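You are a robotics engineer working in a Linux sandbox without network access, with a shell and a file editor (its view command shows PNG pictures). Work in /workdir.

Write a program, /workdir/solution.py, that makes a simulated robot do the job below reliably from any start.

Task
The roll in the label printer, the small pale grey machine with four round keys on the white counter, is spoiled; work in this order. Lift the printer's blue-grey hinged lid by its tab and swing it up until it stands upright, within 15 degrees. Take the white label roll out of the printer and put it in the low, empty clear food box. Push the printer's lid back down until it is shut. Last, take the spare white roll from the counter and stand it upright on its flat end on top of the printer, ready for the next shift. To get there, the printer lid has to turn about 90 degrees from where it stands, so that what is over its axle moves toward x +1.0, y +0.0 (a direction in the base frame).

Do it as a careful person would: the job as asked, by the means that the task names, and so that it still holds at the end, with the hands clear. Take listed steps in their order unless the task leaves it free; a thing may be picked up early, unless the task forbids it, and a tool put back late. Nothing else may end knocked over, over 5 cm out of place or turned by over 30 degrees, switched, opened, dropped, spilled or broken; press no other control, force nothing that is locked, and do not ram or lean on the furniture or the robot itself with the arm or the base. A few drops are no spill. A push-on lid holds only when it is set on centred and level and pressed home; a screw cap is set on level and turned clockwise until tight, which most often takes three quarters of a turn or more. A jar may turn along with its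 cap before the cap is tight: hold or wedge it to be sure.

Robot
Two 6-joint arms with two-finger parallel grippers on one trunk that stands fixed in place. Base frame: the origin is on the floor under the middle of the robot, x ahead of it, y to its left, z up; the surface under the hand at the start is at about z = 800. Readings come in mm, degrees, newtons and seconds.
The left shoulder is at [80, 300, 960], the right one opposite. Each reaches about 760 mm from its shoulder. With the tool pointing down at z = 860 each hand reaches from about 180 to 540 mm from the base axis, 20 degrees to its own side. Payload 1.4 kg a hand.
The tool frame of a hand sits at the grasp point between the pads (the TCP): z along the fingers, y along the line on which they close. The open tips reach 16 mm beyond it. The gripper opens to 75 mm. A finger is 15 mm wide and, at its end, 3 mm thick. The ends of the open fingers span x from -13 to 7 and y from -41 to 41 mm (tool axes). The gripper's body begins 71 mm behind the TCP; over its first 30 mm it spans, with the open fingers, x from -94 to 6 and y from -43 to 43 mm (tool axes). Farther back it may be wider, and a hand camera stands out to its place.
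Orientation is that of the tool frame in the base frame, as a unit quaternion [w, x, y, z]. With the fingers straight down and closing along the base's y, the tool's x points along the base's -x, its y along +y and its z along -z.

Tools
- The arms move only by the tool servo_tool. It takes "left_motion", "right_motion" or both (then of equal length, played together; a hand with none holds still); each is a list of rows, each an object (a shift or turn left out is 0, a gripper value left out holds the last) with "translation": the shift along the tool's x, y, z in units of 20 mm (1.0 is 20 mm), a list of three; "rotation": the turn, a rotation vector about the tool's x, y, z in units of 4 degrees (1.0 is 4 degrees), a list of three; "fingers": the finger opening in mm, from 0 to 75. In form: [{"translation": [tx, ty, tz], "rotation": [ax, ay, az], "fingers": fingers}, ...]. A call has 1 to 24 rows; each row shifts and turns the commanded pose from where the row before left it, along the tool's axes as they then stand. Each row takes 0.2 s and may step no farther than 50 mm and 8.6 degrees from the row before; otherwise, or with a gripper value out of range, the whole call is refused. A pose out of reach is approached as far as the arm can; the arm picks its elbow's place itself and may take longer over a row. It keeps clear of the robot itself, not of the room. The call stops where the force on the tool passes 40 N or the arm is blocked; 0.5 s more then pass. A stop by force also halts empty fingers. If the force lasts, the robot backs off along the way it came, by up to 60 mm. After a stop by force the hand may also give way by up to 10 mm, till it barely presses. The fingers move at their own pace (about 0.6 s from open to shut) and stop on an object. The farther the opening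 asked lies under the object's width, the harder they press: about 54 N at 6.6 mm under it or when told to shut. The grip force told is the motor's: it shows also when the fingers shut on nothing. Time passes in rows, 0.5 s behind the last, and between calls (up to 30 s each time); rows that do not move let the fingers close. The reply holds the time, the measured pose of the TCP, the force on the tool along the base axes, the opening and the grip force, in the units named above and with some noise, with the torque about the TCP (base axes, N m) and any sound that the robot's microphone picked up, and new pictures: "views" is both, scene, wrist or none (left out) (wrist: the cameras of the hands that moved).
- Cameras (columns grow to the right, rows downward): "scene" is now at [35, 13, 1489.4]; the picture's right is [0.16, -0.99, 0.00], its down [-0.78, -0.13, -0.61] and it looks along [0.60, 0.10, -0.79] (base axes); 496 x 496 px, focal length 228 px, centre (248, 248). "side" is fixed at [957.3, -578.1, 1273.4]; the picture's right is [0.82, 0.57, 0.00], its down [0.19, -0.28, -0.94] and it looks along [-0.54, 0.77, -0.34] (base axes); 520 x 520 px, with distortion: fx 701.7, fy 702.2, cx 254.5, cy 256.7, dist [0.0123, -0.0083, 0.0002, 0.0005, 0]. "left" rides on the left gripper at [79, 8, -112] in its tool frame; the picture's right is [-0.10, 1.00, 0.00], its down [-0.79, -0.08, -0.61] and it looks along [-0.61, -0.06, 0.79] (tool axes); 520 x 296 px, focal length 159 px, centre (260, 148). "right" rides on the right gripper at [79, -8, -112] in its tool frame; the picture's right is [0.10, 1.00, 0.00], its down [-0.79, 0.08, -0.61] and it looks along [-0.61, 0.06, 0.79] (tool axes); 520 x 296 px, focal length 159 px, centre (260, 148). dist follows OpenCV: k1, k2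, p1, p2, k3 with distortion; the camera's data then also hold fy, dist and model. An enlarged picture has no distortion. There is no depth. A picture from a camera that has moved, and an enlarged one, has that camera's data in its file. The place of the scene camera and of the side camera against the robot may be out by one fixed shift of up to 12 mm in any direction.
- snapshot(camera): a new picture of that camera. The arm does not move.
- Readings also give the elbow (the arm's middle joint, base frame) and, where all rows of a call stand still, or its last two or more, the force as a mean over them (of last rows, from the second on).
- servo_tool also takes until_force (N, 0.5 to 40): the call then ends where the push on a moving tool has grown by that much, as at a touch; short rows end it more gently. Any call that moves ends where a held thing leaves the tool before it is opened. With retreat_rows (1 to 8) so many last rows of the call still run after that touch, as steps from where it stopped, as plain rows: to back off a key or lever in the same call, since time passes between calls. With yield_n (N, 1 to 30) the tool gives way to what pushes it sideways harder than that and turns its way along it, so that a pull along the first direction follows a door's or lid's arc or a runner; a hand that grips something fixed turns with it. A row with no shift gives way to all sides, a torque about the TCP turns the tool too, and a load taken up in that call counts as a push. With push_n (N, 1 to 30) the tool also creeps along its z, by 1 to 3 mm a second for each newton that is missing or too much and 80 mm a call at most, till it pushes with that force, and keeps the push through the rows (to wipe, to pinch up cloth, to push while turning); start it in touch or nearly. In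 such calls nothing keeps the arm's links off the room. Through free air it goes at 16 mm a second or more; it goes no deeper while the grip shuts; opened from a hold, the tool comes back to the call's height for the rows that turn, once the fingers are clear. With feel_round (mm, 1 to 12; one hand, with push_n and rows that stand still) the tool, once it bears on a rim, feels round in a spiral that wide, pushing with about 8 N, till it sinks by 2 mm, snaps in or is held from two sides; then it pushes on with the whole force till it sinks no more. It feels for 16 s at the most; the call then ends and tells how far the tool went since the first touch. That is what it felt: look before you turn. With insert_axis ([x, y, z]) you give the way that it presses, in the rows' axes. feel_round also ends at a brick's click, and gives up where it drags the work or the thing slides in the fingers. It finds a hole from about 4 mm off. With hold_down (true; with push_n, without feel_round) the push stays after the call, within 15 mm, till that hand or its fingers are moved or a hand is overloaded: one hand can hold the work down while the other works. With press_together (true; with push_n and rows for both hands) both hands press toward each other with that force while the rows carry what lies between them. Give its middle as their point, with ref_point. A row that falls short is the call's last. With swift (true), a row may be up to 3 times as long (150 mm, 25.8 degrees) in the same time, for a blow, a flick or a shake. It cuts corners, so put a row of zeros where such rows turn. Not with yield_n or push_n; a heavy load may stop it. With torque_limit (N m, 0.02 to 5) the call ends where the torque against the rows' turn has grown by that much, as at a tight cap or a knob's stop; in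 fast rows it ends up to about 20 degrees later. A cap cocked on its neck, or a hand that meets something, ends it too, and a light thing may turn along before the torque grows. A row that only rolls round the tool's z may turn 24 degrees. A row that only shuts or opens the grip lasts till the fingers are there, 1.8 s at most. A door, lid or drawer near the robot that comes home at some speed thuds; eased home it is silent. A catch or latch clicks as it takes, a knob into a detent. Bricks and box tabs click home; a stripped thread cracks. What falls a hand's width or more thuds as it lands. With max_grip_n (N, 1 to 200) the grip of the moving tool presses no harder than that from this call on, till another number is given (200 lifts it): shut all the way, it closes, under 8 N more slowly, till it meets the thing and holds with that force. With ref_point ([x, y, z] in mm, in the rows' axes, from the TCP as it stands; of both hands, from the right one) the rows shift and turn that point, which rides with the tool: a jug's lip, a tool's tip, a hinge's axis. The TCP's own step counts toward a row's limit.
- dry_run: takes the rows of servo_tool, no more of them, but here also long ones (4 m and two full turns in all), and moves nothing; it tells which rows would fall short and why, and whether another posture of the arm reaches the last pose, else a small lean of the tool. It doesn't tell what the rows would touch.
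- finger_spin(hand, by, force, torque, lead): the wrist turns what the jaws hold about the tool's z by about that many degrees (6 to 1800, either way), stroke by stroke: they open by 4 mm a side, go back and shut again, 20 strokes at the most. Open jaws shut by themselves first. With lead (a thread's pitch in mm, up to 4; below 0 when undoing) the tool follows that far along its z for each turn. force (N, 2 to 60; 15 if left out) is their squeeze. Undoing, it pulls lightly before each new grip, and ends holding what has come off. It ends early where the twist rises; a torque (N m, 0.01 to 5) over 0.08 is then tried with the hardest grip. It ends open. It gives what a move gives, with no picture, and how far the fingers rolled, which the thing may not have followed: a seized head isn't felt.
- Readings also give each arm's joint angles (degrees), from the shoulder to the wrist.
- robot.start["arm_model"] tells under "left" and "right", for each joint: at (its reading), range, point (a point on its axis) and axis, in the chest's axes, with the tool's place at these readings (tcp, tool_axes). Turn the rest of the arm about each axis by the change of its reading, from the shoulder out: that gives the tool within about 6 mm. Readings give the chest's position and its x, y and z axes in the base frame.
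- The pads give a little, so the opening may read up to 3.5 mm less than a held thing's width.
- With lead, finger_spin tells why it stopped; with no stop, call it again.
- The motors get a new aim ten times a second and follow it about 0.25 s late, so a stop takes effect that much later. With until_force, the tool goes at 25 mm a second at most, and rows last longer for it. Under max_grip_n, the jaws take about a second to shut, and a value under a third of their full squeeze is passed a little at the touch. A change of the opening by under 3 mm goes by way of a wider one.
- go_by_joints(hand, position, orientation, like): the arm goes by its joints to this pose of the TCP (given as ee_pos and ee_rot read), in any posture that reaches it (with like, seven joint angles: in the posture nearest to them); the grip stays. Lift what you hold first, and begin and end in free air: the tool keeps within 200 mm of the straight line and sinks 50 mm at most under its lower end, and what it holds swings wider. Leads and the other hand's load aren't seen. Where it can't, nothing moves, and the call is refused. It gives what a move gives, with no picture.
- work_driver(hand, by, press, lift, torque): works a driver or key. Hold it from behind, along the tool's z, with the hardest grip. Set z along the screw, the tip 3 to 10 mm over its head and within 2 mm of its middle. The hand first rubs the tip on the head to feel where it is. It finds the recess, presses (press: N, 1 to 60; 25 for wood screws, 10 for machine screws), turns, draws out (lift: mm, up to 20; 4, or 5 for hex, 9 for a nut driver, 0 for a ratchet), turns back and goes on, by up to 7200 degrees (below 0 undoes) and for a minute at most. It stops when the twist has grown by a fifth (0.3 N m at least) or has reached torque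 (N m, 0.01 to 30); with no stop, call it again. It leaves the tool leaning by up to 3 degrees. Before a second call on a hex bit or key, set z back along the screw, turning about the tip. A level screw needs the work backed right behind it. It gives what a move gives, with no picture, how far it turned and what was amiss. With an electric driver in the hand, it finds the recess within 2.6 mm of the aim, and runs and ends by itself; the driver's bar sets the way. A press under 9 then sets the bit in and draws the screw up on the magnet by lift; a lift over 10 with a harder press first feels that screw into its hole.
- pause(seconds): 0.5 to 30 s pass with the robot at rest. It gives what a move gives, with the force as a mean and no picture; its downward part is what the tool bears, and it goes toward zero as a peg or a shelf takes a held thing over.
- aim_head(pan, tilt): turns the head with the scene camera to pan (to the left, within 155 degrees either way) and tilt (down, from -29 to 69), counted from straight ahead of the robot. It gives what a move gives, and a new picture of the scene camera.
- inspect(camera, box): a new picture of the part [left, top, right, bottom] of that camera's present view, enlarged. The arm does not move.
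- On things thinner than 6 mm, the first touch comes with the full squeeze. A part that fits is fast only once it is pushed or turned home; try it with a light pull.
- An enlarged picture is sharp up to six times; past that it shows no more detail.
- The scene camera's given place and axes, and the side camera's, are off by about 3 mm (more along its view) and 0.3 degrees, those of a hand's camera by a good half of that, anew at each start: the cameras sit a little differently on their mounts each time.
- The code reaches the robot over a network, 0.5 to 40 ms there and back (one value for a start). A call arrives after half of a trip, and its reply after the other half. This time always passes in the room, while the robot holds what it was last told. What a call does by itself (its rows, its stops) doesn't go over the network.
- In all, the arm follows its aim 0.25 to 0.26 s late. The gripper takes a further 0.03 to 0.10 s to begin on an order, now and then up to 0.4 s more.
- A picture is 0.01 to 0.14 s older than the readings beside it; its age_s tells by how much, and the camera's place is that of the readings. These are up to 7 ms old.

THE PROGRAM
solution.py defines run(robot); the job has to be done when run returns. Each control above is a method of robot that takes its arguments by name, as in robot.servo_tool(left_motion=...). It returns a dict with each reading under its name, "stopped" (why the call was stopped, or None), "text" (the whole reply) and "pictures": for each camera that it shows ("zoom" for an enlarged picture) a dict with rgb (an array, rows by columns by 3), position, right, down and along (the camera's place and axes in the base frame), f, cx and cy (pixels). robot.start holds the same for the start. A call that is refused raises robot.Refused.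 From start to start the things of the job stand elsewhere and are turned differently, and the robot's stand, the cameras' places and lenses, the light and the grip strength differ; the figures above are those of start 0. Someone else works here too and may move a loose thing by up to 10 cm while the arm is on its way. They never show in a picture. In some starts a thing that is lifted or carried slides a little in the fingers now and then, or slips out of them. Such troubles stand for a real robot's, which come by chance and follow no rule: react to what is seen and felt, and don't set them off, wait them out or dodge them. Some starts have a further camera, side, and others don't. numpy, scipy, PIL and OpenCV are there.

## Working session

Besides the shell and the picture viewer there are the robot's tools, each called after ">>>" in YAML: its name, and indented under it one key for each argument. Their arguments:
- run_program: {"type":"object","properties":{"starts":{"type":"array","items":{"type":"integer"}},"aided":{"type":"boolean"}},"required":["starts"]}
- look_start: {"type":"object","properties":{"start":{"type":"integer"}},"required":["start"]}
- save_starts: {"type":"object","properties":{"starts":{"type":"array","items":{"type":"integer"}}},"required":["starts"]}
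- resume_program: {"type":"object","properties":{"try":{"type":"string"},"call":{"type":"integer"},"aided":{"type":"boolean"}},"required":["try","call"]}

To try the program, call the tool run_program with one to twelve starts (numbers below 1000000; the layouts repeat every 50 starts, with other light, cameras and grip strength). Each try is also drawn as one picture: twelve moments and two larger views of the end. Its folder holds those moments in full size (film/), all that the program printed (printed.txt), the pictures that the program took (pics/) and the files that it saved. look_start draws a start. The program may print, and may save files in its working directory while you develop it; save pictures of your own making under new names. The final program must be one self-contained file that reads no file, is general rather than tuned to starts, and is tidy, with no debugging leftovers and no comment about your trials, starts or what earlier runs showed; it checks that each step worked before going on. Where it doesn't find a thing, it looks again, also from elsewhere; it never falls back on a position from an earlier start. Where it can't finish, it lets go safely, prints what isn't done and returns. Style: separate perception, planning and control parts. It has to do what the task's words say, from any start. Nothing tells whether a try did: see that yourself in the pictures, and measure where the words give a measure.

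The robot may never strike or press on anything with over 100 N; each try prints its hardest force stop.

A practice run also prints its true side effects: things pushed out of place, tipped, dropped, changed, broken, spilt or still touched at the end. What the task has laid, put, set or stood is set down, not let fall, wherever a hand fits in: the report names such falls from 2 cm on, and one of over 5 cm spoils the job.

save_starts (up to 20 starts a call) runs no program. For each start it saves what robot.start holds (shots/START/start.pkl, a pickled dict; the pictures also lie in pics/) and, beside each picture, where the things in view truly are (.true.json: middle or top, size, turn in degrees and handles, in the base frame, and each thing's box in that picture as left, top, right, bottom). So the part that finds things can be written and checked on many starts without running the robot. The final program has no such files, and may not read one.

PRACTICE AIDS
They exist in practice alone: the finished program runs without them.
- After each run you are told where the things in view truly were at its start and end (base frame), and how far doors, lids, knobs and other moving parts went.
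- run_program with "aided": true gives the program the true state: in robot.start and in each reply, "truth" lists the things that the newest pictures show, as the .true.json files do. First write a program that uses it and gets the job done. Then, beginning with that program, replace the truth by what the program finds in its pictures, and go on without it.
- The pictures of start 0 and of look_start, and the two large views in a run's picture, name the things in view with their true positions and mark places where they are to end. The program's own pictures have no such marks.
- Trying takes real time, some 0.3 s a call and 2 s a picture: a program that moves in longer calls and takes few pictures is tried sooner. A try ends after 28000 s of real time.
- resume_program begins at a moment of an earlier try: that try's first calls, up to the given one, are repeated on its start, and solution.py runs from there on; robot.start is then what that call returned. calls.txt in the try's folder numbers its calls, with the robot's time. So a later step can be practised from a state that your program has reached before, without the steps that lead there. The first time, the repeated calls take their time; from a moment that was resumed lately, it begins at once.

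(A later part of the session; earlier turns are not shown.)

>>> run_program:
  starts: [202,205,238,240,245,206,222,232]
  aided: true

```text
start 202: the program ran to its end; ended at 489 s after 215 calls; force stops 0; side effects: none; picture: runs/023_start202/film.png
truly, at the start (base frame, mm): printer lid middle [549.0, -13.0, 889.0], turned to -0.0 degrees (shut 0.0, open 105.0); sample box middle [417.0, 168.0, 830.0], turned -3.0 degrees; label roll middle [378.0, -240.0, 829.0], turned -57.0 degrees; label printer middle [490.0, -38.0, 842.0], turned -67.0 degrees; print key middle [457.0, -113.0, 887.0], slid to -0.0 (shut 0.0, open 2.0); ink pad middle [600.0, -380.0, 808.0], turned -90.0 degrees; rubber stamp middle [600.0, -240.0, 839.0], turned -90.0 degrees; sweets price key middle [442.0, -78.0, 887.0], slid to -0.0 (shut 0.0, open 2.0); rusk price key middle [427.0, -44.0, 887.0], slid to -0.0 (shut 0.0, open 2.0); biscuit price key middle [413.0, -10.0, 887.0], slid to -0.0 (shut 0.0, open 2.0); empty roll core middle [675.0, -195.0, 808.0], turned -150.0 degrees; shop scale tare button middle [696.0, 210.0, 864.0], slid to -0.0 (shut 0.0, open 2.0); old price card middle [697.0, -390.0, 800.0], turned -90.0 degrees; left counter drawer middle [520.0, 110.0, 645.0], slid to 0.0 (shut 0.0, open 380.0); scan key middle [515.0, 610.0, 829.0], slid to -0.0 (shut 0.0, open 2.0); price checker middle [530.0, 610.0, 814.0], turned -90.0 degrees
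truly, at the end (base frame, mm): printer lid middle [604.0, 11.0, 947.0], turned to 90.0 degrees (shut 0.0, open 105.0); label roll middle [553.0, -7.0, 857.0], turned -157.0 degrees; sample box middle [417.0, 168.0, 830.0], turned -3.0 degrees; label roll middle [378.0, -240.0, 829.0], turned -57.0 degrees; label printer middle [490.0, -38.0, 842.0], turned -67.0 degrees; scan key middle [515.0, 610.0, 829.0], slid to -0.0 (shut 0.0, open 2.0); price checker middle [530.0, 610.0, 814.0], turned -90.0 degrees; ink pad middle [600.0, -380.0, 808.0], turned -90.0 degrees; print key middle [457.0, -113.0, 887.0], slid to -0.0 (shut 0.0, open 2.0); sweets price key middle [442.0, -78.0, 887.0], slid to -0.0 (shut 0.0, open 2.0)
truly, parts that move: printer lid turns from 0 (shut) to 105 (open) degrees: -0 at the start, -0 to 90 on the way, 90 at the end; print key slides from 0 (shut) to 2 (open) mm: -0 at the start, -0 to -0 on the way, -0 at the end; sweets price key slides from 0 (shut) to 2 (open) mm: -0 at the start, -0 to -0 on the way, -0 at the end; rusk price key slides from 0 (shut) to 2 (open) mm: -0 at the start, -0 to -0 on the way, -0 at the end; biscuit price key slides from 0 (shut) to 2 (open) mm: -0 at the start, -0 to -0 on the way, -0 at the end; shop scale tare button slides from 0 (shut) to 2 (open) mm: -0 at the start, -0 to -0 on the way, -0 at the end; left counter drawer slides from 0 (shut) to 380 (open) mm: 0 at the start, 0 to 0 on the way, 0 at the end; scan key slides from 0 (shut) to 2 (open) mm: -0 at the start, -0 to -0 on the way, -0 at the end
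Looking again: the left arm was stopped: the held thing left the tool (practice).
Looking again: the right hand closed to 61 mm instead of 58 mm.
Looking again: the right hand closed to 61 mm instead of 58 mm.
Looking again: the right hand closed to 61 mm instead of 58 mm.
Looking again: the right hand closed to 61 mm instead of 58 mm.
Looking again: the right hand closed to 62 mm instead of 58 mm.
Stopped: several tries have failed. Not done: putting the old roll in the box; shutting the lid; leaving the printer in its place; standing the spare roll on the printer.

start 205: the program ran to its end; ended at 452 s after 215 calls; force stops 0; side effects: none; picture: runs/023_start205/film.png
truly, at the start (base frame, mm): printer lid middle [564.0, 13.0, 889.0], turned to -0.0 degrees (shut 0.0, open 105.0); sample box middle [477.0, 318.0, 830.0], turned -56.0 degrees; label roll middle [470.0, -345.0, 829.0], turned -87.0 degrees; label printer middle [503.0, -7.0, 842.0], turned -72.0 degrees; print key middle [464.0, -79.0, 887.0], slid to -0.0 (shut 0.0, open 2.0); ink pad middle [650.0, -380.0, 808.0], turned -90.0 degrees; sweets price key middle [453.0, -43.0, 887.0], slid to -0.0 (shut 0.0, open 2.0); rubber stamp middle [650.0, -240.0, 839.0], turned -90.0 degrees; biscuit price key middle [429.0, 28.0, 887.0], slid to -0.0 (shut 0.0, open 2.0); rusk price key middle [441.0, -8.0, 887.0], slid to -0.0 (shut 0.0, open 2.0); left counter drawer middle [570.0, 110.0, 645.0], slid to 0.0 (shut 0.0, open 380.0); empty roll core middle [725.0, -195.0, 808.0], turned -150.0 degrees; scan key middle [565.0, 610.0, 829.0], slid to -0.0 (shut 0.0, open 2.0); shop scale tare button middle [746.0, 210.0, 864.0], slid to -0.0 (shut 0.0, open 2.0); price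 checker middle [580.0, 610.0, 814.0], turned -90.0 degrees; old price card middle [747.0, -390.0, 800.0], turned -90.0 degrees
truly, at the end (base frame, mm): printer lid middle [623.0, 33.0, 947.0], turned to 91.9 degrees (shut 0.0, open 105.0); label roll middle [541.0, 58.0, 877.0], turned -27.0 degrees; sample box middle [477.0, 318.0, 830.0], turned -56.0 degrees; label roll middle [470.0, -345.0, 829.0], turned -87.0 degrees; label printer middle [503.0, -7.0, 842.0], turned -72.0 degrees; scan key middle [565.0, 610.0, 829.0], slid to -0.0 (shut 0.0, open 2.0); price checker middle [580.0, 610.0, 814.0], turned -90.0 degrees; ink pad middle [650.0, -380.0, 808.0], turned -90.0 degrees; print key middle [464.0, -79.0, 887.0], slid to -0.0 (shut 0.0, open 2.0)
truly, parts that move: printer lid turns from 0 (shut) to 105 (open) degrees: -0 at the start, -0 to 91.9 on the way, 91.9 at the end; print key slides from 0 (shut) to 2 (open) mm: -0 at the start, -0 to -0 on the way, -0 at the end; sweets price key slides from 0 (shut) to 2 (open) mm: -0 at the start, -0 to -0 on the way, -0 at the end; biscuit price key slides from 0 (shut) to 2 (open) mm: -0 at the start, -0 to -0 on the way, -0 at the end; rusk price key slides from 0 (shut) to 2 (open) mm: -0 at the start, -0 to -0 on the way, -0 at the end; left counter drawer slides from 0 (shut) to 380 (open) mm: 0 at the start, 0 to 0 on the way, 0 at the end; scan key slides from 0 (shut) to 2 (open) mm: -0 at the start, -0 to -0 on the way, -0 at the end; shop scale tare button slides from 0 (shut) to 2 (open) mm: -0 at the start, -0 to -0 on the way, -0 at the end
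Looking again: the left arm was stopped: the held thing left the tool (practice).
Looking again: the left hand closed to 64 mm instead of 58 mm.
Looking again: the left hand closed to 65 mm instead of 58 mm.
Looking again: the left hand closed to 66 mm instead of 58 mm.
Looking again: the left hand closed to 0 mm instead of 58 mm.
Looking again: the left hand closed to 0 mm instead of 58 mm.
Stopped: several tries have failed. Not done: putting the old roll in the box; shutting the lid; leaving the printer in its place; standing the spare roll on the printer.

start 238: the program ran to its end; ended at 304 s after 109 calls; force stops 0; side effects: none; picture: runs/023_start238/film.png
truly, at the start (base frame, mm): printer lid middle [535.0, 12.0, 889.0], turned to -0.0 degrees (shut 0.0, open 105.0); sample box middle [483.0, 263.0, 830.0], turned 49.0 degrees; label roll middle [412.0, -341.0, 829.0], turned 108.0 degrees; label printer middle [473.0, 32.0, 842.0], turned -107.0 degrees; biscuit price key middle [433.0, 103.0, 887.0], slid to -0.0 (shut 0.0, open 2.0); ink pad middle [600.0, -330.0, 808.0], turned -90.0 degrees; rusk price key middle [422.0, 68.0, 887.0], slid to -0.0 (shut 0.0, open 2.0); rubber stamp middle [600.0, -190.0, 839.0], turned -90.0 degrees; sweets price key middle [411.0, 32.0, 887.0], slid to -0.0 (shut 0.0, open 2.0); print key middle [399.0, -4.0, 887.0], slid to -0.0 (shut 0.0, open 2.0); shop scale tare button middle [696.0, 260.0, 864.0], slid to -0.0 (shut 0.0, open 2.0); left counter drawer middle [520.0, 160.0, 645.0], slid to 0.0 (shut 0.0, open 380.0); old price card middle [697.0, -340.0, 800.0], turned -90.0 degrees; empty roll core middle [674.0, -145.0, 808.0], turned 26.0 degrees; right counter drawer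 middle [520.0, -520.0, 645.0], slid to 0.0 (shut 0.0, open 380.0); label printer cord middle [670.0, -95.0, 812.0]
truly, at the end (base frame, mm): printer lid middle [588.0, -5.0, 947.0], turned to 86.2 degrees (shut 0.0, open 105.0); label roll middle [540.0, 16.0, 841.0], turned 93.0 degrees; sample box middle [483.0, 263.0, 830.0], turned 49.0 degrees; label roll middle [412.0, -341.0, 829.0], turned 108.0 degrees; label printer middle [473.0, 31.0, 842.0], turned -108.0 degrees; scan key middle [515.0, 660.0, 829.0], slid to -0.0 (shut 0.0, open 2.0); price checker middle [530.0, 660.0, 814.0], turned -90.0 degrees; biscuit price key middle [434.0, 103.0, 887.0], slid to -0.0 (shut 0.0, open 2.0); ink pad middle [600.0, -330.0, 808.0], turned -90.0 degrees; microfibre cloth middle [521.0, -681.0, 803.0], its own corners [[355.0, -511.0, 803.0], [353.0, -835.0, 804.0], [676.0, -843.0, 803.0], [678.0, -520.0, 805.0]], 100% lying open; rusk price key middle [422.0, 67.0, 887.0], slid to -0.0 (shut 0.0, open 2.0)
truly, parts that move: printer lid turns from 0 (shut) to 105 (open) degrees: -0 at the start, -0 to 86.7 on the way, 86.2 at the end; biscuit price key slides from 0 (shut) to 2 (open) mm: -0 at the start, -0 to -0 on the way, -0 at the end; rusk price key slides from 0 (shut) to 2 (open) mm: -0 at the start, -0 to -0 on the way, -0 at the end; sweets price key slides from 0 (shut) to 2 (open) mm: -0 at the start, -0 to -0 on the way, -0 at the end; print key slides from 0 (shut) to 2 (open) mm: -0 at the start, -0 to -0 on the way, -0 at the end; shop scale tare button slides from 0 (shut) to 2 (open) mm: -0 at the start, -0 to -0 on the way, -0 at the end; left counter drawer slides from 0 (shut) to 380 (open) mm: 0 at the start, 0 to 0 on the way, 0 at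 the end; right counter drawer slides from 0 (shut) to 380 (open) mm: 0 at the start, 0 to 0 on the way, 0 at the end
Looking again: the left arm was stopped: the held thing left the tool (practice).
Looking again: the left hand closed to 0 mm instead of 58 mm.
Looking again: the left arm has no room or reach for its next move.
Looking again: the left arm has no room or reach for its next move.
Looking again: the left arm has no room or reach for its next move.
Looking again: the left arm has no room or reach for its next move.
Stopped: several tries have failed. Not done: putting the old roll in the box; shutting the lid; leaving the printer in its place; standing the spare roll on the printer.

start 240: the program ran to its end; ended at 521 s after 243 calls; force stops 0; side effects: none; picture: runs/023_start240/film.png
truly, at the start (base frame, mm): printer lid middle [542.0, -30.0, 889.0], turned to -0.0 degrees (shut 0.0, open 105.0); sample box middle [405.0, 177.0, 830.0], turned -122.0 degrees; label roll middle [519.0, -178.0, 829.0], turned 122.0 degrees; label printer middle [477.0, -30.0, 842.0], turned -90.0 degrees; ink pad middle [600.0, -380.0, 808.0], turned -90.0 degrees; print key middle [418.0, -86.0, 887.0], slid to -0.0 (shut 0.0, open 2.0); rubber stamp middle [600.0, -240.0, 839.0], turned -90.0 degrees; sweets price key middle [418.0, -49.0, 887.0], slid to -0.0 (shut 0.0, open 2.0); biscuit price key middle [418.0, 26.0, 887.0], slid to -0.0 (shut 0.0, open 2.0); rusk price key middle [418.0, -11.0, 887.0], slid to -0.0 (shut 0.0, open 2.0); empty roll core middle [675.0, -195.0, 808.0], turned -150.0 degrees; shop scale tare button middle [696.0, 210.0, 864.0], slid to -0.0 (shut 0.0, open 2.0); old price card middle [697.0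, -390.0, 800.0], turned -90.0 degrees; left counter drawer middle [520.0, 110.0, 645.0], slid to 0.0 (shut 0.0, open 380.0); scan key middle [515.0, 610.0, 829.0], slid to -0.0 (shut 0.0, open 2.0); label printer cord middle [694.0, -149.0, 812.0]
truly, at the end (base frame, mm): printer lid middle [542.0, -31.0, 889.0], turned to -0.0 degrees (shut 0.0, open 105.0); label roll middle [411.0, 177.0, 833.0], turned 89.0 degrees; sample box middle [405.0, 177.0, 830.0], turned -122.0 degrees; label roll middle [543.0, -29.0, 919.0], turned -87.0 degrees; label printer middle [478.0, -30.0, 842.0], turned -90.0 degrees; scan key middle [515.0, 610.0, 829.0], slid to -0.0 (shut 0.0, open 2.0); price checker middle [530.0, 610.0, 814.0], turned -90.0 degrees; ink pad middle [600.0, -380.0, 808.0], turned -90.0 degrees; print key middle [418.0, -86.0, 887.0], slid to -0.0 (shut 0.0, open 2.0); microfibre cloth middle [521.0, -731.0, 803.0], its own corners [[355.0, -561.0, 803.0], [353.0, -885.0, 804.0], [676.0, -893.0, 803.0], [678.0, -570.0, 805.0]], 100% lying open
truly, parts that move: printer lid turns from 0 (shut) to 105 (open) degrees: -0 at the start, -0 to 91 on the way, -0 at the end; print key slides from 0 (shut) to 2 (open) mm: -0 at the start, -0 to -0 on the way, -0 at the end; sweets price key slides from 0 (shut) to 2 (open) mm: -0 at the start, -0 to -0 on the way, -0 at the end; biscuit price key slides from 0 (shut) to 2 (open) mm: -0 at the start, -0 to -0 on the way, -0 at the end; rusk price key slides from 0 (shut) to 2 (open) mm: -0 at the start, -0 to -0 on the way, -0 at the end; shop scale tare button slides from 0 (shut) to 2 (open) mm: -0 at the start, -0 to -0 on the way, -0 at the end; left counter drawer slides from 0 (shut) to 380 (open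) mm: 0 at the start, 0 to 0 on the way, 0 at the end; scan key slides from 0 (shut) to 2 (open) mm: -0 at the start, -0 to -0 on the way, -0 at the end
Looking again: the left arm was stopped: the held thing left the tool (practice).
Looking again: the left hand closed to 24 mm instead of 58 mm.
Looking again: the right arm was stopped: the held thing left the tool (practice).
Done.

start 245: the program ran to its end; ended at 450 s after 222 calls; force stops 0; side effects: none; picture: runs/023_start245/film.png
truly, at the start (base frame, mm): printer lid middle [602.0, 37.0, 889.0], turned to -0.0 degrees (shut 0.0, open 105.0); sample box middle [538.0, 286.0, 830.0], turned -6.0 degrees; label roll middle [483.0, -282.0, 829.0], turned 171.0 degrees; label printer middle [540.0, 53.0, 842.0], turned -104.0 degrees; biscuit price key middle [496.0, 122.0, 887.0], slid to -0.0 (shut 0.0, open 2.0); rusk price key middle [487.0, 86.0, 887.0], slid to -0.0 (shut 0.0, open 2.0); sweets price key middle [478.0, 50.0, 887.0], slid to -0.0 (shut 0.0, open 2.0); print key middle [468.0, 13.0, 887.0], slid to -0.0 (shut 0.0, open 2.0); ink pad middle [700.0, -330.0, 808.0], turned -90.0 degrees; rubber stamp middle [700.0, -190.0, 839.0], turned -90.0 degrees; left counter drawer middle [620.0, 160.0, 645.0], slid to 0.0 (shut 0.0, open 380.0); right counter drawer middle [620.0, -520.0, 645.0], slid to 0.0 (shut 0.0, open 380.0); shop scale tare button middle [796.0, 260.0, 864.0], slid to -0.0 (shut 0.0, open 2.0); old price card middle [797.0, -340.0, 800.0], turned -90.0 degrees; empty roll core middle [775.0, -145.0, 808.0], turned -150.0 degrees; scan key middle [615.0, 660.0, 829.0], slid to -0.0 (shut 0.0, open 2.0)
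truly, at the end (base frame, mm): printer lid middle [602.0, 37.0, 889.0], turned to -0.0 degrees (shut 0.0, open 105.0); label roll middle [517.0, 287.0, 831.0], turned -106.0 degrees; sample box middle [538.0, 286.0, 830.0], turned -6.0 degrees; label roll middle [602.0, 37.0, 919.0], turned -170.0 degrees; label printer middle [540.0, 53.0, 842.0], turned -104.0 degrees; biscuit price key middle [496.0, 122.0, 887.0], slid to -0.0 (shut 0.0, open 2.0)
truly, parts that move: printer lid turns from 0 (shut) to 105 (open) degrees: -0 at the start, -0 to 90.4 on the way, -0 at the end; biscuit price key slides from 0 (shut) to 2 (open) mm: -0 at the start, -0 to -0 on the way, -0 at the end; rusk price key slides from 0 (shut) to 2 (open) mm: -0 at the start, -0 to -0 on the way, -0 at the end; sweets price key slides from 0 (shut) to 2 (open) mm: -0 at the start, -0 to -0 on the way, -0 at the end; print key slides from 0 (shut) to 2 (open) mm: -0 at the start, -0 to -0 on the way, -0 at the end; left counter drawer slides from 0 (shut) to 380 (open) mm: 0 at the start, 0 to 0 on the way, 0 at the end; right counter drawer slides from 0 (shut) to 380 (open) mm: 0 at the start, 0 to 0 on the way, 0 at the end; shop scale tare button slides from 0 (shut) to 2 (open) mm: -0 at the start, -0 to -0 on the way, -0 at the end
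Looking again: the left arm was stopped: the held thing left the tool (practice).
Looking again: the right arm was stopped: the held thing left the tool (practice).
Done.

start 206: the program ran to its end; ended at 569 s after 284 calls; force stops 0; side effects: spare roll tipped; spare roll on the floor; spare roll was dropped, not set down; picture: runs/023_start206/film.png
truly, at the start (base frame, mm): printer lid middle [637.0, -36.0, 889.0], turned to -0.0 degrees (shut 0.0, open 105.0); sample box middle [461.0, 287.0, 830.0], turned -97.0 degrees; label roll middle [449.0, -230.0, 829.0], turned 153.0 degrees; label printer middle [581.0, -4.0, 842.0], turned -120.0 degrees; biscuit price key middle [557.0, 75.0, 887.0], slid to -0.0 (shut 0.0, open 2.0); ink pad middle [700.0, -330.0, 808.0], turned -90.0 degrees; rusk price key middle [539.0, 42.0, 887.0], slid to -0.0 (shut 0.0, open 2.0); print key middle [502.0, -23.0, 887.0], slid to -0.0 (shut 0.0, open 2.0); sweets price key middle [520.0, 9.0, 887.0], slid to -0.0 (shut 0.0, open 2.0); rubber stamp middle [700.0, -190.0, 839.0], turned -90.0 degrees; left counter drawer middle [620.0, 160.0, 645.0], slid to 0.0 (shut 0.0, open 380.0); right counter drawer middle [620.0, -520.0, 645.0], slid to 0.0 (shut 0.0, open 380.0); shop scale tare button middle [796.0, 260.0, 864.0], slid to -0.0 (shut 0.0, open 2.0); label printer cord middle [756.0, -114.0, 818.0]; old price card middle [797.0, -340.0, 800.0], turned -90.0 degrees; empty roll core middle [774.0, -145.0, 808.0], turned 28.0 degrees
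truly, at the end (base frame, mm): printer lid middle [632.0, -28.0, 889.0], turned to -0.0 degrees (shut 0.0, open 105.0); label roll middle [460.0, 288.0, 831.0], turned -27.0 degrees; sample box middle [461.0, 287.0, 830.0], turned -97.0 degrees; label roll middle [393.0, -249.0, 29.0], turned 9.0 degrees; label printer middle [576.0, 4.0, 842.0], turned -120.0 degrees
truly, parts that move: printer lid turns from 0 (shut) to 105 (open) degrees: -0 at the start, -0 to 89.9 on the way, -0 at the end; biscuit price key slides from 0 (shut) to 2 (open) mm: -0 at the start, -0 to -0 on the way, -0 at the end; rusk price key slides from 0 (shut) to 2 (open) mm: -0 at the start, -0 to -0 on the way, -0 at the end; print key slides from 0 (shut) to 2 (open) mm: -0 at the start, -0 to -0 on the way, -0 at the end; sweets price key slides from 0 (shut) to 2 (open) mm: -0 at the start, -0 to -0 on the way, -0 at the end; left counter drawer slides from 0 (shut) to 380 (open) mm: 0 at the start, 0 to 0 on the way, 0 at the end; right counter drawer slides from 0 (shut) to 380 (open) mm: 0 at the start, 0 to 0 on the way, 0 at the end; shop scale tare button slides from 0 (shut) to 2 (open) mm: -0 at the start, -0 to -0 on the way, -0 at the end
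Looking again: the left arm was stopped: the held thing left the tool (practice).
Looking again: the right arm was stopped: the held thing left the tool (practice).
Stopped: the spare roll is not to be seen. Not done: standing the spare roll on the printer.

start 222: the program ran to its end; ended at 410 s after 118 calls; force stops 0; side effects: none; picture: runs/023_start222/film.png
truly, at the start (base frame, mm): printer lid middle [592.0, 143.0, 889.0], turned to -0.0 degrees (shut 0.0, open 105.0); sample box middle [537.0, 383.0, 830.0], turned -6.0 degrees; label roll middle [417.0, -189.0, 829.0], turned -80.0 degrees; label printer middle [535.0, 112.0, 842.0], turned -62.0 degrees; biscuit price key middle [456.0, 134.0, 887.0], slid to -0.0 (shut 0.0, open 2.0); rusk price key middle [474.0, 101.0, 887.0], slid to -0.0 (shut 0.0, open 2.0); sweets price key middle [491.0, 68.0, 887.0], slid to -0.0 (shut 0.0, open 2.0); ink pad middle [650.0, -330.0, 808.0], turned -90.0 degrees; rubber stamp middle [650.0, -190.0, 839.0], turned -90.0 degrees; print key middle [509.0, 34.0, 887.0], slid to -0.0 (shut 0.0, open 2.0); left counter drawer middle [570.0, 160.0, 645.0], slid to 0.0 (shut 0.0, open 380.0); shop scale tare button middle [746.0, 260.0, 864.0], slid to -0.0 (shut 0.0, open 2.0); old price card middle [747.0, -340.0, 800.0], turned -90.0 degrees; right counter drawer middle [570.0, -520.0, 645.0], slid to 0.0 (shut 0.0, open 380.0); empty roll core middle [725.0, -145.0, 808.0], turned -150.0 degrees; scan key middle [565.0, 660.0, 829.0], slid to -0.0 (shut 0.0, open 2.0)
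truly, at the end (base frame, mm): printer lid middle [647.0, 172.0, 947.0], turned to 92.6 degrees (shut 0.0, open 105.0); label roll middle [597.0, 146.0, 857.0], turned 178.0 degrees; sample box middle [537.0, 383.0, 830.0], turned -6.0 degrees; label roll middle [417.0, -189.0, 829.0], turned -80.0 degrees; label printer middle [535.0, 112.0, 842.0], turned -62.0 degrees; biscuit price key middle [456.0, 134.0, 887.0], slid to -0.0 (shut 0.0, open 2.0); scan key middle [565.0, 660.0, 829.0], slid to -0.0 (shut 0.0, open 2.0); rusk price key middle [474.0, 101.0, 887.0], slid to -0.0 (shut 0.0, open 2.0)
truly, parts that move: printer lid turns from 0 (shut) to 105 (open) degrees: -0 at the start, -0 to 92.6 on the way, 92.6 at the end; biscuit price key slides from 0 (shut) to 2 (open) mm: -0 at the start, -0 to -0 on the way, -0 at the end; rusk price key slides from 0 (shut) to 2 (open) mm: -0 at the start, -0 to -0 on the way, -0 at the end; sweets price key slides from 0 (shut) to 2 (open) mm: -0 at the start, -0 to -0 on the way, -0 at the end; print key slides from 0 (shut) to 2 (open) mm: -0 at the start, -0 to -0 on the way, -0 at the end; left counter drawer slides from 0 (shut) to 380 (open) mm: 0 at the start, 0 to 0 on the way, 0 at the end; shop scale tare button slides from 0 (shut) to 2 (open) mm: -0 at the start, -0 to -0 on the way, -0 at the end; right counter drawer slides from 0 (shut) to 380 (open) mm: 0 at the start, 0 to 0 on the way, 0 at the end
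Looking again: the left arm was stopped: the held thing left the tool (practice).
Looking again: the left arm has no room or reach for its next move.
Looking again: the left arm has no room or reach for its next move.
Looking again: the left arm has no room or reach for its next move.
Looking again: the right arm has no room or reach for its next move.
Looking again: the left arm has no room or reach for its next move.
Stopped: several tries have failed. Not done: putting the old roll in the box; shutting the lid; leaving the printer in its place; standing the spare roll on the printer.

start 232: the program ran to its end; ended at 585 s after 241 calls; force stops 0; side effects: none; picture: runs/023_start232/film.png
truly, at the start (base frame, mm): printer lid middle [574.0, 122.0, 889.0], turned to -0.0 degrees (shut 0.0, open 105.0); sample box middle [484.0, 358.0, 830.0], turned 154.0 degrees; label roll middle [570.0, -158.0, 829.0], turned 175.0 degrees; label printer middle [555.0, 60.0, 842.0], turned -17.0 degrees; ink pad middle [650.0, -280.0, 808.0], turned -90.0 degrees; biscuit price key middle [484.0, 19.0, 887.0], slid to -0.0 (shut 0.0, open 2.0); rubber stamp middle [650.0, -140.0, 839.0], turned -90.0 degrees; left counter drawer middle [570.0, 210.0, 645.0], slid to 0.0 (shut 0.0, open 380.0); rusk price key middle [520.0, 9.0, 887.0], slid to -0.0 (shut 0.0, open 2.0); right counter drawer middle [570.0, -470.0, 645.0], slid to 0.0 (shut 0.0, open 380.0); sweets price key middle [556.0, -2.0, 887.0], slid to -0.0 (shut 0.0, open 2.0); shop scale tare button middle [746.0, 310.0, 864.0], slid to -0.0 (shut 0.0, open 2.0); print key middle [592.0, -13.0, 887.0], slid to -0.0 (shut 0.0, open 2.0); old price card middle [747.0, -290.0, 800.0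], turned -90.0 degrees; microfibre cloth middle [571.0, -631.0, 803.0], its own corners [[405.0, -461.0, 803.0], [403.0, -785.0, 804.0], [726.0, -793.0, 803.0], [728.0, -470.0, 805.0]], 100% lying open; empty roll core middle [725.0, -95.0, 808.0], turned -150.0 degrees
truly, at the end (base frame, mm): printer lid middle [553.0, 156.0, 947.0], turned to 86.6 degrees (shut 0.0, open 105.0); label roll middle [441.0, -119.0, 827.0], turned -126.0 degrees; sample box middle [484.0, 358.0, 830.0], turned 154.0 degrees; label roll middle [570.0, -158.0, 829.0], turned 175.0 degrees; label printer middle [520.0, 40.0, 842.0], turned -16.0 degrees; microfibre cloth middle [571.0, -631.0, 803.0], its own corners [[405.0, -461.0, 803.0], [403.0, -785.0, 804.0], [726.0, -793.0, 803.0], [728.0, -470.0, 805.0]], 100% lying open
truly, parts that move: printer lid turns from 0 (shut) to 105 (open) degrees: -0 at the start, -0 to 88.8 on the way, 86.6 at the end; biscuit price key slides from 0 (shut) to 2 (open) mm: -0 at the start, -0 to -0 on the way, -0 at the end; left counter drawer slides from 0 (shut) to 380 (open) mm: 0 at the start, 0 to 0 on the way, 0 at the end; rusk price key slides from 0 (shut) to 2 (open) mm: -0 at the start, -0 to -0 on the way, -0 at the end; right counter drawer slides from 0 (shut) to 380 (open) mm: 0 at the start, 0 to 0 on the way, 0 at the end; sweets price key slides from 0 (shut) to 2 (open) mm: -0 at the start, -0 to -0 on the way, -0 at the end; shop scale tare button slides from 0 (shut) to 2 (open) mm: -0 at the start, -0 to -0 on the way, -0 at the end; print key slides from 0 (shut) to 2 (open) mm: -0 at the start, -0 to -0 on the way, -0 at the end
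Looking again: the left hand closed to 0 mm instead of 58 mm.
Looking again: the left hand closed to 0 mm instead of 58 mm.
Looking again: the left arm was stopped: the held thing left the tool (practice).
Looking again: the left hand closed to 0 mm instead of 58 mm.
Looking again: the left hand closed to 0 mm instead of 58 mm.
Stopped: several tries have failed. Not done: putting the old roll in the box; shutting the lid; leaving the printer in its place; standing the spare roll on the printer.
```

```bash
cd /workdir && cat tools/lg.sh; cut -c1-220 runs/023_start232/log.txt | sed -n 1,175p
```

```text
#!/bin/bash
# lg.sh run start from to
awk -v a=${3:-0} -v b=${4:-9999} '$1+0>=a && $1+0<=b' runs/$1_start$2/log.txt | sed -E 's/ax\[-?0.0, -?0.0, 1.0\] //g; s/ +/ /g; s/\[ /[/g; s/ \]/]/g; s/ hold\([^)]*\)$//; s/(plan_[a-z]+ [a-z]+) P\[[^]]*\]\/[-0-9.]+/\1/; s/fit_panel P\[[^]]*\]\/[-0-9.]+/fit_panel/; s/(enter_cage|swing_cage|take) ([a-z]+)( [a-z]+)? plan.*/\1 \2\3/' | cut -c1-${W:-170}
  0        TRUE printer lid [([574, 122, 889], -0, '')]
  0        TRUE label printer [([555, 60, 842], -17, 0)]
  0        TRUE sample box [([484, 358, 830], 154, 0)]
  0        TRUE label roll [([570, -158, 829], 175, 0)]
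  0        TRUE rubber stamp [([650, -140, 839], -90, 0)]
  0  prepare 
  2   stand_back 
  4   find_printer 
  5    search_printer 
  7     fit_panel P[546.  28. 885.]/70.0 -> fit(P[540.8  29.7 889.1]/73.3 0.95) 
  7    lid_angle P[540.8  29.7 889.1]/73.3 -> 1.00 1.93 
  7   find_box 
  8    find_box 180 -> m([480.4 367.3 804. ] ax[0.0, -0.0, 1.0] h154 0.81) m([466.7 416.7 799.5] ax[-0.0, -0.0, 1.0] h62 0.46) m([385.9 471.  800.1] ax[0.0, -0.0, 1.0] h89 0.38) 
  8   find_roll spare
  9    find_rolls 180 -> m([ 566.7 -147.3  829.1] ax[0.0, -0.0, 1.0] h0 0.88) m([ 569.2 -147.9  826.2] ax[0.0, -0.0, 1.0] h0 0.88) m([ 570.5 -147.5  825.7] ax[-0.95, 0.3, 0.0] h-141 0.47) 
  9   draw_chart 
 14   fit_panel P[540.8  29.7 885. ]/73.3 -> fit(P[546.7   2.4 898.6]/73.0 0.93) 
 17   fit_panel P[540.8  29.7 885. ]/73.3 -> fit(P[541.4  26.9 885.3]/73.0 0.86) 
 20   fit_panel P[540.8  29.7 885. ]/73.3 -> fit(P[539.3  31.2 885.9]/73.6 0.97) 
 26   fit_panel P[540.8  29.7 885. ]/73.3 -> fit(P[543.5  30.8 892.7]/72.8 1.00) 
 29   fit_panel P[540.8  29.7 885. ]/73.3 -> fit(P[543.8  28.6 885.4]/73.1 0.97) 
 32   fit_panel P[540.8  29.7 885. ]/73.3 -> fit(P[538.5  29.1 885. ]/73.1 0.88) 
 34   stand_back 
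 34   find_printer 
 35    fit_panel P[540.8  29.7 885. ]/73.3 -> fit(P[540.7  29.6 885. ]/73.4 0.94) 
 35    lid_angle P[540.7  29.6 885. ]/73.4 -> 1.00 1.92 
 35  draw_printer_near 
 35   bay_strain 
 35    plan_pick left P[572.4 135.5 839. ]/73.4 -> plan(left strain 0.96 cost 2.86 [28.6 -6.3 12.   3.4 -0.8 -1.7  1.5]) hold([-6.3  0.  28.6]) 
 35    plan_pick right P[572.4 135.5 839. ]/73.4 -> plan(right strain 1.19 cost 5.56 [ 29.    6.9 -12.   -0.4   0.3   0.2   0.7]) hold([ 6.9  0.  29. ]) 
 35   -> 0.96
 35   plan_slide left P[540.7  29.6 885. ]/73.4 -> plan(left strain 0.14 cost 0.88 [ 59.7 168.4  -6.9  24.4   6.1  -4.5  -3.6   0.7 -27.2   0. ]) 
 35   plan_slide right P[540.7  29.6 885. ]/73.4 -> plan(right strain 0.27 cost 0.74 [ 44.3 198.3   2.7  27.    6.8  -4.    3.1   0.3   2.2   1.3]) 
 35   drag_printer P[500.7  15.2 885. ]/76.1
 35    plan_drag left P[540.7  29.6 885. ]/73.4 P[500.7  15.2 885. ]/76.1 -> plan(left strain 4.27 cost 66.38 [5.]) 
 35    plan_drag right P[540.7  29.6 885. ]/73.4 P[500.7  15.2 885. ]/76.1 -> plan(right strain 0.01 cost 0.05 [47.1]) 
 39    fit_panel P[540.7  29.6 885. ]/73.4 -> fit(P[540.9  31.  883.6]/73.7 0.97) 
 39    plan_drag right P[541.   30.7 884. ]/73.7 P[500.7  15.2 885. ]/76.1 -> plan(right strain 0.01 cost 0.05 [47.5]) 
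 39    pinch_tab right 45.00
 40     confirm_printer 
 41      fit_panel P[540.7  29.6 885. ]/73.4 -> fit(P[540.6  29.6 885.2]/73.3 0.76) 
 46       . enter r at [558.   86.1 905. ] miss [ 1.   0.9 -3.5] trim [-0.5  1.6 -5.4] F [6. 3. 2.] w 75.0
 47       . grip r at [556.9  87.1 904.9] miss [-0.1  1.9 -3.6] trim [-0.5  1.6 -5.4] F [-5. -3. -0.] w 49.7
 48          TRUE printer lid [([559, 117, 893], 0.5, '')]
 48          TRUE label printer [([542, 55, 847], -17, 3)]
 49          TRUE printer lid [([538, 103, 893], 3.9, '')]
 49          TRUE label printer [([520, 41, 843], -16, 0)]
 52          TRUE printer lid [([536, 103, 893], 3.9, '')]
 52      . haul r at [517.5  69.4 913.1] miss [ 3.1 -1.   3.6] trim [-0.5  1.6 -5.4] F [10.  6. -2.] w 49.5
 53    release_tab right
 54           TRUE printer lid [([536, 103, 889], -0, '')]
 55   stand_back 
 57   find_printer 
 58    fit_panel P[503.8  14.2 885. ]/76.1 -> fit(P[505.9   9.5 884.9]/75.0 0.89) 
 58    lid_angle P[505.9   9.5 884.9]/75.0 -> 1.00 1.92 
 58   bay_strain 
 58    plan_pick left P[534.4 116.3 839. ]/75.0 -> plan(left strain 0.97 cost 2.59 [27.6  2.7 12.   5.4 -0.5 -0.5  0.2]) hold([ 2.7  0.  27.6]) 
 58    plan_pick right P[534.4 116.3 839. ]/75.0 -> plan(right strain 0.21 cost 0.63 [29.   3.4 -5.9 -1.9  0.3  2.8  0.9]) hold([ 3.4  0.  29. ]) 
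 58   -> 0.21
 58  open_lid 
 58   lift_lid 
 58    plan_lift left P[505.9   9.5 885. ]/75.0 -> plan(left strain 2.84 cost 42.03 [ 5.  5.  5. 30.]) 
 58    plan_lift right P[505.9   9.5 885. ]/75.0 -> plan(right strain 0.15 cost 0.43 [40.2 55.5 63.9 76. ]) 
 58    plan_cage left P[505.9   9.5 885. ]/75.0 74.04 90.00 -> plan(left strain 0.06 cost 0.13 [28.5 92.8 95.2 72.7  2.2 -9.5 73.2 21.  -9.7 54.8 -9.6]) 
 62    fit_panel P[505.9   9.5 885. ]/75.0 -> fit(P[504.6  10.  885.6]/75.2 0.97) 
 68    fit_panel P[505.9   9.5 885. ]/75.0 -> fit(P[505.8  10.4 884.5]/75.3 0.98) 
 68    plan_lift right P[505.8  10.1 884.6]/75.2 -> plan(right strain 0.15 cost 0.43 [40.9 60.4 63.9 76.2]) 
 68    plan_cage left P[505.1   9.9 885.3]/75.2 74.17 90.00 -> plan(left strain 0.02 cost 0.13 [ 30.   95.4  96.1  79.2  -0.5  -4.   66.6  20.3 -32.3  63.8 -26. ]) 
 68    pinch_tab right 12.00
 69     confirm_printer 
 70      fit_panel P[505.9   9.5 885. ]/75.0 -> fit(P[505.8   9.5 885.1]/75.1 0.74) 
 74       . enter r at [520.6  65.4 909.7] miss [ 0.  -0.4  0.1] trim [ 1.8  2.1 -3.9] F [-3. -3.  1.] w 74.6
 75       . grip r at [519.9  66.9 909.3] miss [-0.6  1.1 -0.3] trim [ 1.8  2.1 -3.9] F [-6. -6.  1.] w 49.9
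 76          TRUE printer lid [([546, 141, 944], 70.2, '')]
 77          TRUE printer lid [([547, 144, 945], 73.6, '')]
 77    enter_cage left plan(left strain 0.02 cost 0.13 [ 30.   95.4  96.1  79.2  -0.5  -4.   66.6  20.3 -32.3  63.8 -26. ])
 79     confirm_printer 
 80            TRUE label roll [([537, 108, 839], -105, 90)]
 80      fit_panel P[505.9   9.5 885. ]/75.0 -> fit(P[506.1   9.5 884.8]/75.0 0.87) 
 84       . enter l at [464.7 164.9 980.7] miss [0.4 0.1 0.1] trim [ 4.5 -1.1  2.7] F [-3. -0.  0.] w 30.4
 84    release_tab right
 85           TRUE printer lid [([545, 137, 942], 66.3, '')]
 88    swing_cage left plan(left strain 0.02 cost 0.13 [ 30.   95.4  96.1  79.2  -0.5  -4.   66.6  20.3 -32.3  63.8 -26. ]) 90.00
 89           TRUE printer lid [([551, 157, 947], 86.4, '')]
 91           TRUE printer lid [([551, 158, 947], 87.9, '')]
 91   stand_back 
 93   find_printer 
 94    fit_panel P[505.9   9.5 885. ]/75.0 -> fit(P[505.9   9.5 885. ]/75.0 0.90) 
 94    lid_angle P[505.9   9.5 885. ]/75.0 -> 87.00 1.48 
 94  discard_old_roll 
 94   find_box 
 95    find_box 110 -> m([479.7 367.  802.8] ax[-0.0, -0.0, 1.0] h153 0.81) m([466.3 416.1 799.9] ax[0.0, -0.0, 1.0] h60 0.44) m([387.6 243.8 798.4] ax[0.0, -0.0, 1.0] h90 0.38) 
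 95   carry_roll old
 95    choose_pick old
 95     plan_pick left P[534.4 116.2 839. ]/75.0 -> plan(left strain 0.75 cost 2.25 [ 28.9   3.5 -11.1  -3.2   0.8 -36.6   1.2 -30.2   3.    3.7   0.4  23.2   0.9]) hold([ 3.5  0.  28.9]) 
 95     plan_pick right P[534.4 116.2 839. ]/75.0 -> plan(right strain 1.79 cost 17.51 [ 29.    3.  -11.4  -3.9   0.2   3.2   0.5   1.2   8.5   9.7   0.4 -24.6   0.4]) hold([ 3.  0. 29.]) 
 95    approach_bay old
 99     fit_panel P[505.9   9.5 885. ]/75.0 -> fit(P[503.7   9.6 884.4]/75.2 0.99) 
 99     plan_pick left P[533.2 116.5 839.1]/75.1 -> plan(left strain 0.97 cost 2.87 [ 28.2  -5.4  12.    2.2  -0.8   5.5   0.6   5.5  -0.7  14.9  -0.6 -32.4   0.7]) hold([-5.4  0.  28.2]) 
101     confirm_printer 
102      fit_panel P[505.9   9.5 885. ]/75.0 -> fit(P[506.1   9.5 884.8]/75.0 0.89) 
109      . enter l at [533.  125.4 873.9] miss [4.3 2.  7.3] trim [ -2.4  -1.  -10. ] F [ 3. -3.  6.] w 74.6
110          TRUE label roll [([541, 105, 839], -104, 90)]
110      . grip l at [513.3 133.  875.8] miss [-15.4   9.6   9.2] trim [ -2.4  -1.  -10. ] F [-6.  2.  6.] w 0.0
110    TROUBLE in carry_roll the left hand closed to 0 mm instead of 58 mm
110   stand_back 
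115   find_printer 
116    fit_panel P[505.9   9.5 885. ]/75.0 -> fit(P[506.    9.4 885.1]/74.9 0.87) 
116    lid_angle P[506.    9.4 885.1]/74.9 -> 87.50 1.50 
116   find_box 
117    find_box 110 -> m([479.7 367.2 802.7] ax[-0.0, 0.0, 1.0] h153 0.80) m([467.2 417.2 799.3] ax[0.0, -0.0, 1.0] h62 0.47) m([467.1 345.6 799. ] ax[-0.0, -0.0, 1.0] h153 0.37) 
117   find_roll old
118    find_roll_in_bay P[506.    9.4 885. ]/74.9 -> m([534.4 110.9 849.7] ax[0.88, -0.38, 0.28] h67 0.43) m([524.1 108.3 864. ] ax[-0.89, 0.36, -0.29] h69 0.30) m([539.1 125.3 865.9] ax[0.48, -0.28, -0.83] h70 0.19) 
119    find_roll_in_bay P[506.    9.4 885. ]/74.9 -> m([534.8 116.1 839. ] ax[-0.97, 0.26, 0.0] h75 1.00) 
119   carry_roll old
119    choose_pick old
119     plan_pick left P[534.8 116.1 839. ]/74.9 -> plan(left strain 0.72 cost 2.05 [ 29.    2.7 -12.   -6.1   0.8 -37.9   1.4 -17.5   0.9   3.9   0.3   9.4   0.7]) hold([ 2.7  0.  29. ]) [3.8s]
119     plan_pick right P[534.8 116.1 839. ]/74.9 -> plan(right strain 1.90 cost 17.72 [ 29.    1.8  -7.9  -2.3   0.2   2.    0.7  10.1   7.    4.8   0.4 -23.7   0.7]) hold([ 1.8  0.  29. ]) [4.2s]
119    approach_bay old
123     fit_panel P[506.    9.4 885. ]/74.9 -> fit(P[504.7   9.4 885. ]/74.9 1.00) 
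123     plan_pick left P[533.9 116.1 839.2]/74.9 -> plan(left strain 0.54 cost 1.99 [ 29.    4.7 -12.   -4.9   0.8 -39.2   1.2 -29.    2.3  -1.6   0.7   8.8   1.1]) hold([ 4.7  0.  29. ]) [3.7s]
124     confirm_printer 
125      fit_panel P[506.    9.4 885. ]/74.9 -> fit(P[506.4   9.3 884.7]/74.8 0.77) 
131      . enter l at [525.6 105.8 868.6] miss [ 0.  -1.   2.9] trim [1.3 1.8 1.7] F [ 6. -6.  2.] w 74.8
132          TRUE label roll [([542, 107, 839], -106, 90)]
132      . grip l at [522.9 103.8 873.8] miss [-2.7 -3.   8. ] trim [1.3 1.8 1.7] F [-2.  1.  1.] w 0.2
132    TROUBLE in carry_roll the left hand closed to 0 mm instead of 58 mm
132   stand_back 
134          TRUE label roll [([536, 107, 839], 72, 90)]
136   find_printer 
137    fit_panel P[506.    9.4 885. ]/74.9 -> fit(P[506.2   9.4 885. ]/74.8 0.90) 
137    lid_angle P[506.2   9.4 885. ]/74.8 -> 87.00 1.51 
137   find_box 
138    find_box 110 -> m([479.4 367.1 802.6] ax[-0.0, 0.0, 1.0] h153 0.81) m([467.1 417.3 799.5] ax[0.0, 0.0, 1.0] h61 0.46) m([467.2 345.6 798.9] ax[0.0, -0.0, 1.0] h153 0.38) 
138   find_roll old
139    find_roll_in_bay P[506.2   9.4 885. ]/74.8 -> m([535.2 116.1 839. ] ax[-0.96, 0.26, 0.0] h75 1.00) 
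139   carry_roll old
139    choose_pick old
139     plan_pick left P[535.2 116.1 839. ]/74.8 -> plan(left strain 0.61 cost 2.12 [ 29.    1.9 -11.9  -7.3   0.6 -39.2   1.2 -15.2   3.   -3.    0.2  22.    0.7]) hold([ 1.9  0.  29. ]) [4.3s]
139     plan_pick right P[535.2 116.1 839. ]/74.8 -> plan(right strain 1.66 cost 20.55 [ 29.    3.   -8.3  -1.6   0.8   1.3   0.3   7.7   3.    7.9   0.3 -23.5   0.9]) hold([ 3.  0. 29.]) [4.8s]
139    approach_bay old
143     fit_panel P[506.2   9.4 885. ]/74.8 -> fit(P[505.6   9.7 885.3]/74.8 1.00) 
143     plan_pick left P[534.7 116.2 839.3]/74.8 -> plan(left strain 0.74 cost 2.12 [ 29.    3.7 -11.7  -6.2   0.8 -39.5   0.9 -18.4   3.1   5.4   0.5   8.8   0.5]) hold([ 3.7  0.  29. ]) [3.7s]
144     confirm_printer 
145      fit_panel P[506.2   9.4 885. ]/74.8 -> fit(P[506.2   9.4 885. ]/74.8 0.79) [3.0s]
151      . enter l at [527.  106.3 867.7] miss [0.8 0.3 2.4] trim [1.6 1.1 3.3] F [ 6. -6.  2.] w 74.8
152      . grip l at [529.2 104.9 867.5] miss [ 2.9 -1.1  2.2] trim [1.6 1.1 3.3] F [ 1. -2.  0.] w 59.0
153          TRUE label roll [([534, 84, 914], -34, 87)]
153    put_in_box left False
153     plan_place left hold([ 3.7  0.  29. ]) -> plan(left strain 0.00 cost 0.00 [ 0.3  0.1 -6.   0.6 -1.3  0. ]) 
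154           TRUE label roll [([513, 86, 1014], -30, 77)]
154     DROPPING old from [ 514.4   96.6 1018.5]
155           TRUE label roll [([539, 104, 839], -106, 90)]
155           !! None ['heard: thud']
156     TROUBLE in put_in_box the left arm was stopped: the held thing left the tool (practice)
156   stand_back 
159   find_printer 
160    fit_panel P[506.2   9.4 885. ]/74.8 -> fit(P[506.1   9.4 885. ]/74.8 0.88) 
160    lid_angle P[506.1   9.4 885. ]/74.8 -> 87.00 1.49 
160   find_box 
161    find_box 110 -> m([480.1 366.9 802.9] ax[0.0, 0.0, 1.0] h153 0.80) m([466.5 417.1 800.1] ax[0.0, -0.0, 1.0] h60 0.46) m([466.9 345.3 799.2] ax[-0.0, -0.0, 1.0] h153 0.37) 
161   find_roll old
162    find_roll_in_bay P[506.1   9.4 885. ]/74.8 -> m([535.2 116.  839. ] ax[-0.96, 0.26, 0.0] h75 1.00) 
162   carry_roll old
162    choose_pick old
162     plan_pick left P[535.2 116.  839. ]/74.8 -> plan(left strain 0.70 cost 1.89 [ 28.6   3.8 -11.8  -4.4   0.8 -37.9   1.4  -5.7   3.8  -1.    0.3  19.7   0.3]) hold([ 3.8  0.  28.6]) [3.6s]
162     plan_pick right P[535.2 116.  839. ]/74.8 -> plan(right strain 1.49 cost 17.84 [ 29.    7.1 -11.3   1.    0.6   2.7   0.1  15.7   4.3   9.4   0.5 -23.6   0.6]) hold([ 7.1  0.  29. ]) [3.4s]
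162    approach_bay old
166     fit_panel P[506.1   9.4 885. ]/74.8 -> fit(P[505.7   9.5 885.3]/74.8 0.99) 
166     plan_pick left P[534.7 116.1 839.3]/74.8 -> plan(left strain 0.79 cost 2.55 [ 29.   -1.4 -12.  -10.3   0.7 -38.1   1.4 -28.    2.1   2.1   0.2  13.5   0.5]) hold([-1.4  0.  29. ]) [3.8s]
167     confirm_printer 
168      fit_panel P[506.1   9.4 885. ]/74.8 -> fit(P[506.3   9.4 884.9]/74.8 0.76) 
175      . enter l at [525.2 102.  866.7] miss [ 0.5 -0.8  3.5] trim [1.  1.7 1. ] F [ 5. -5.  3.] w 75.0
176          TRUE printer lid [([553, 157, 947], 87.3, '')]
176          TRUE label roll [([543, 107, 839], -106, 90)]
```

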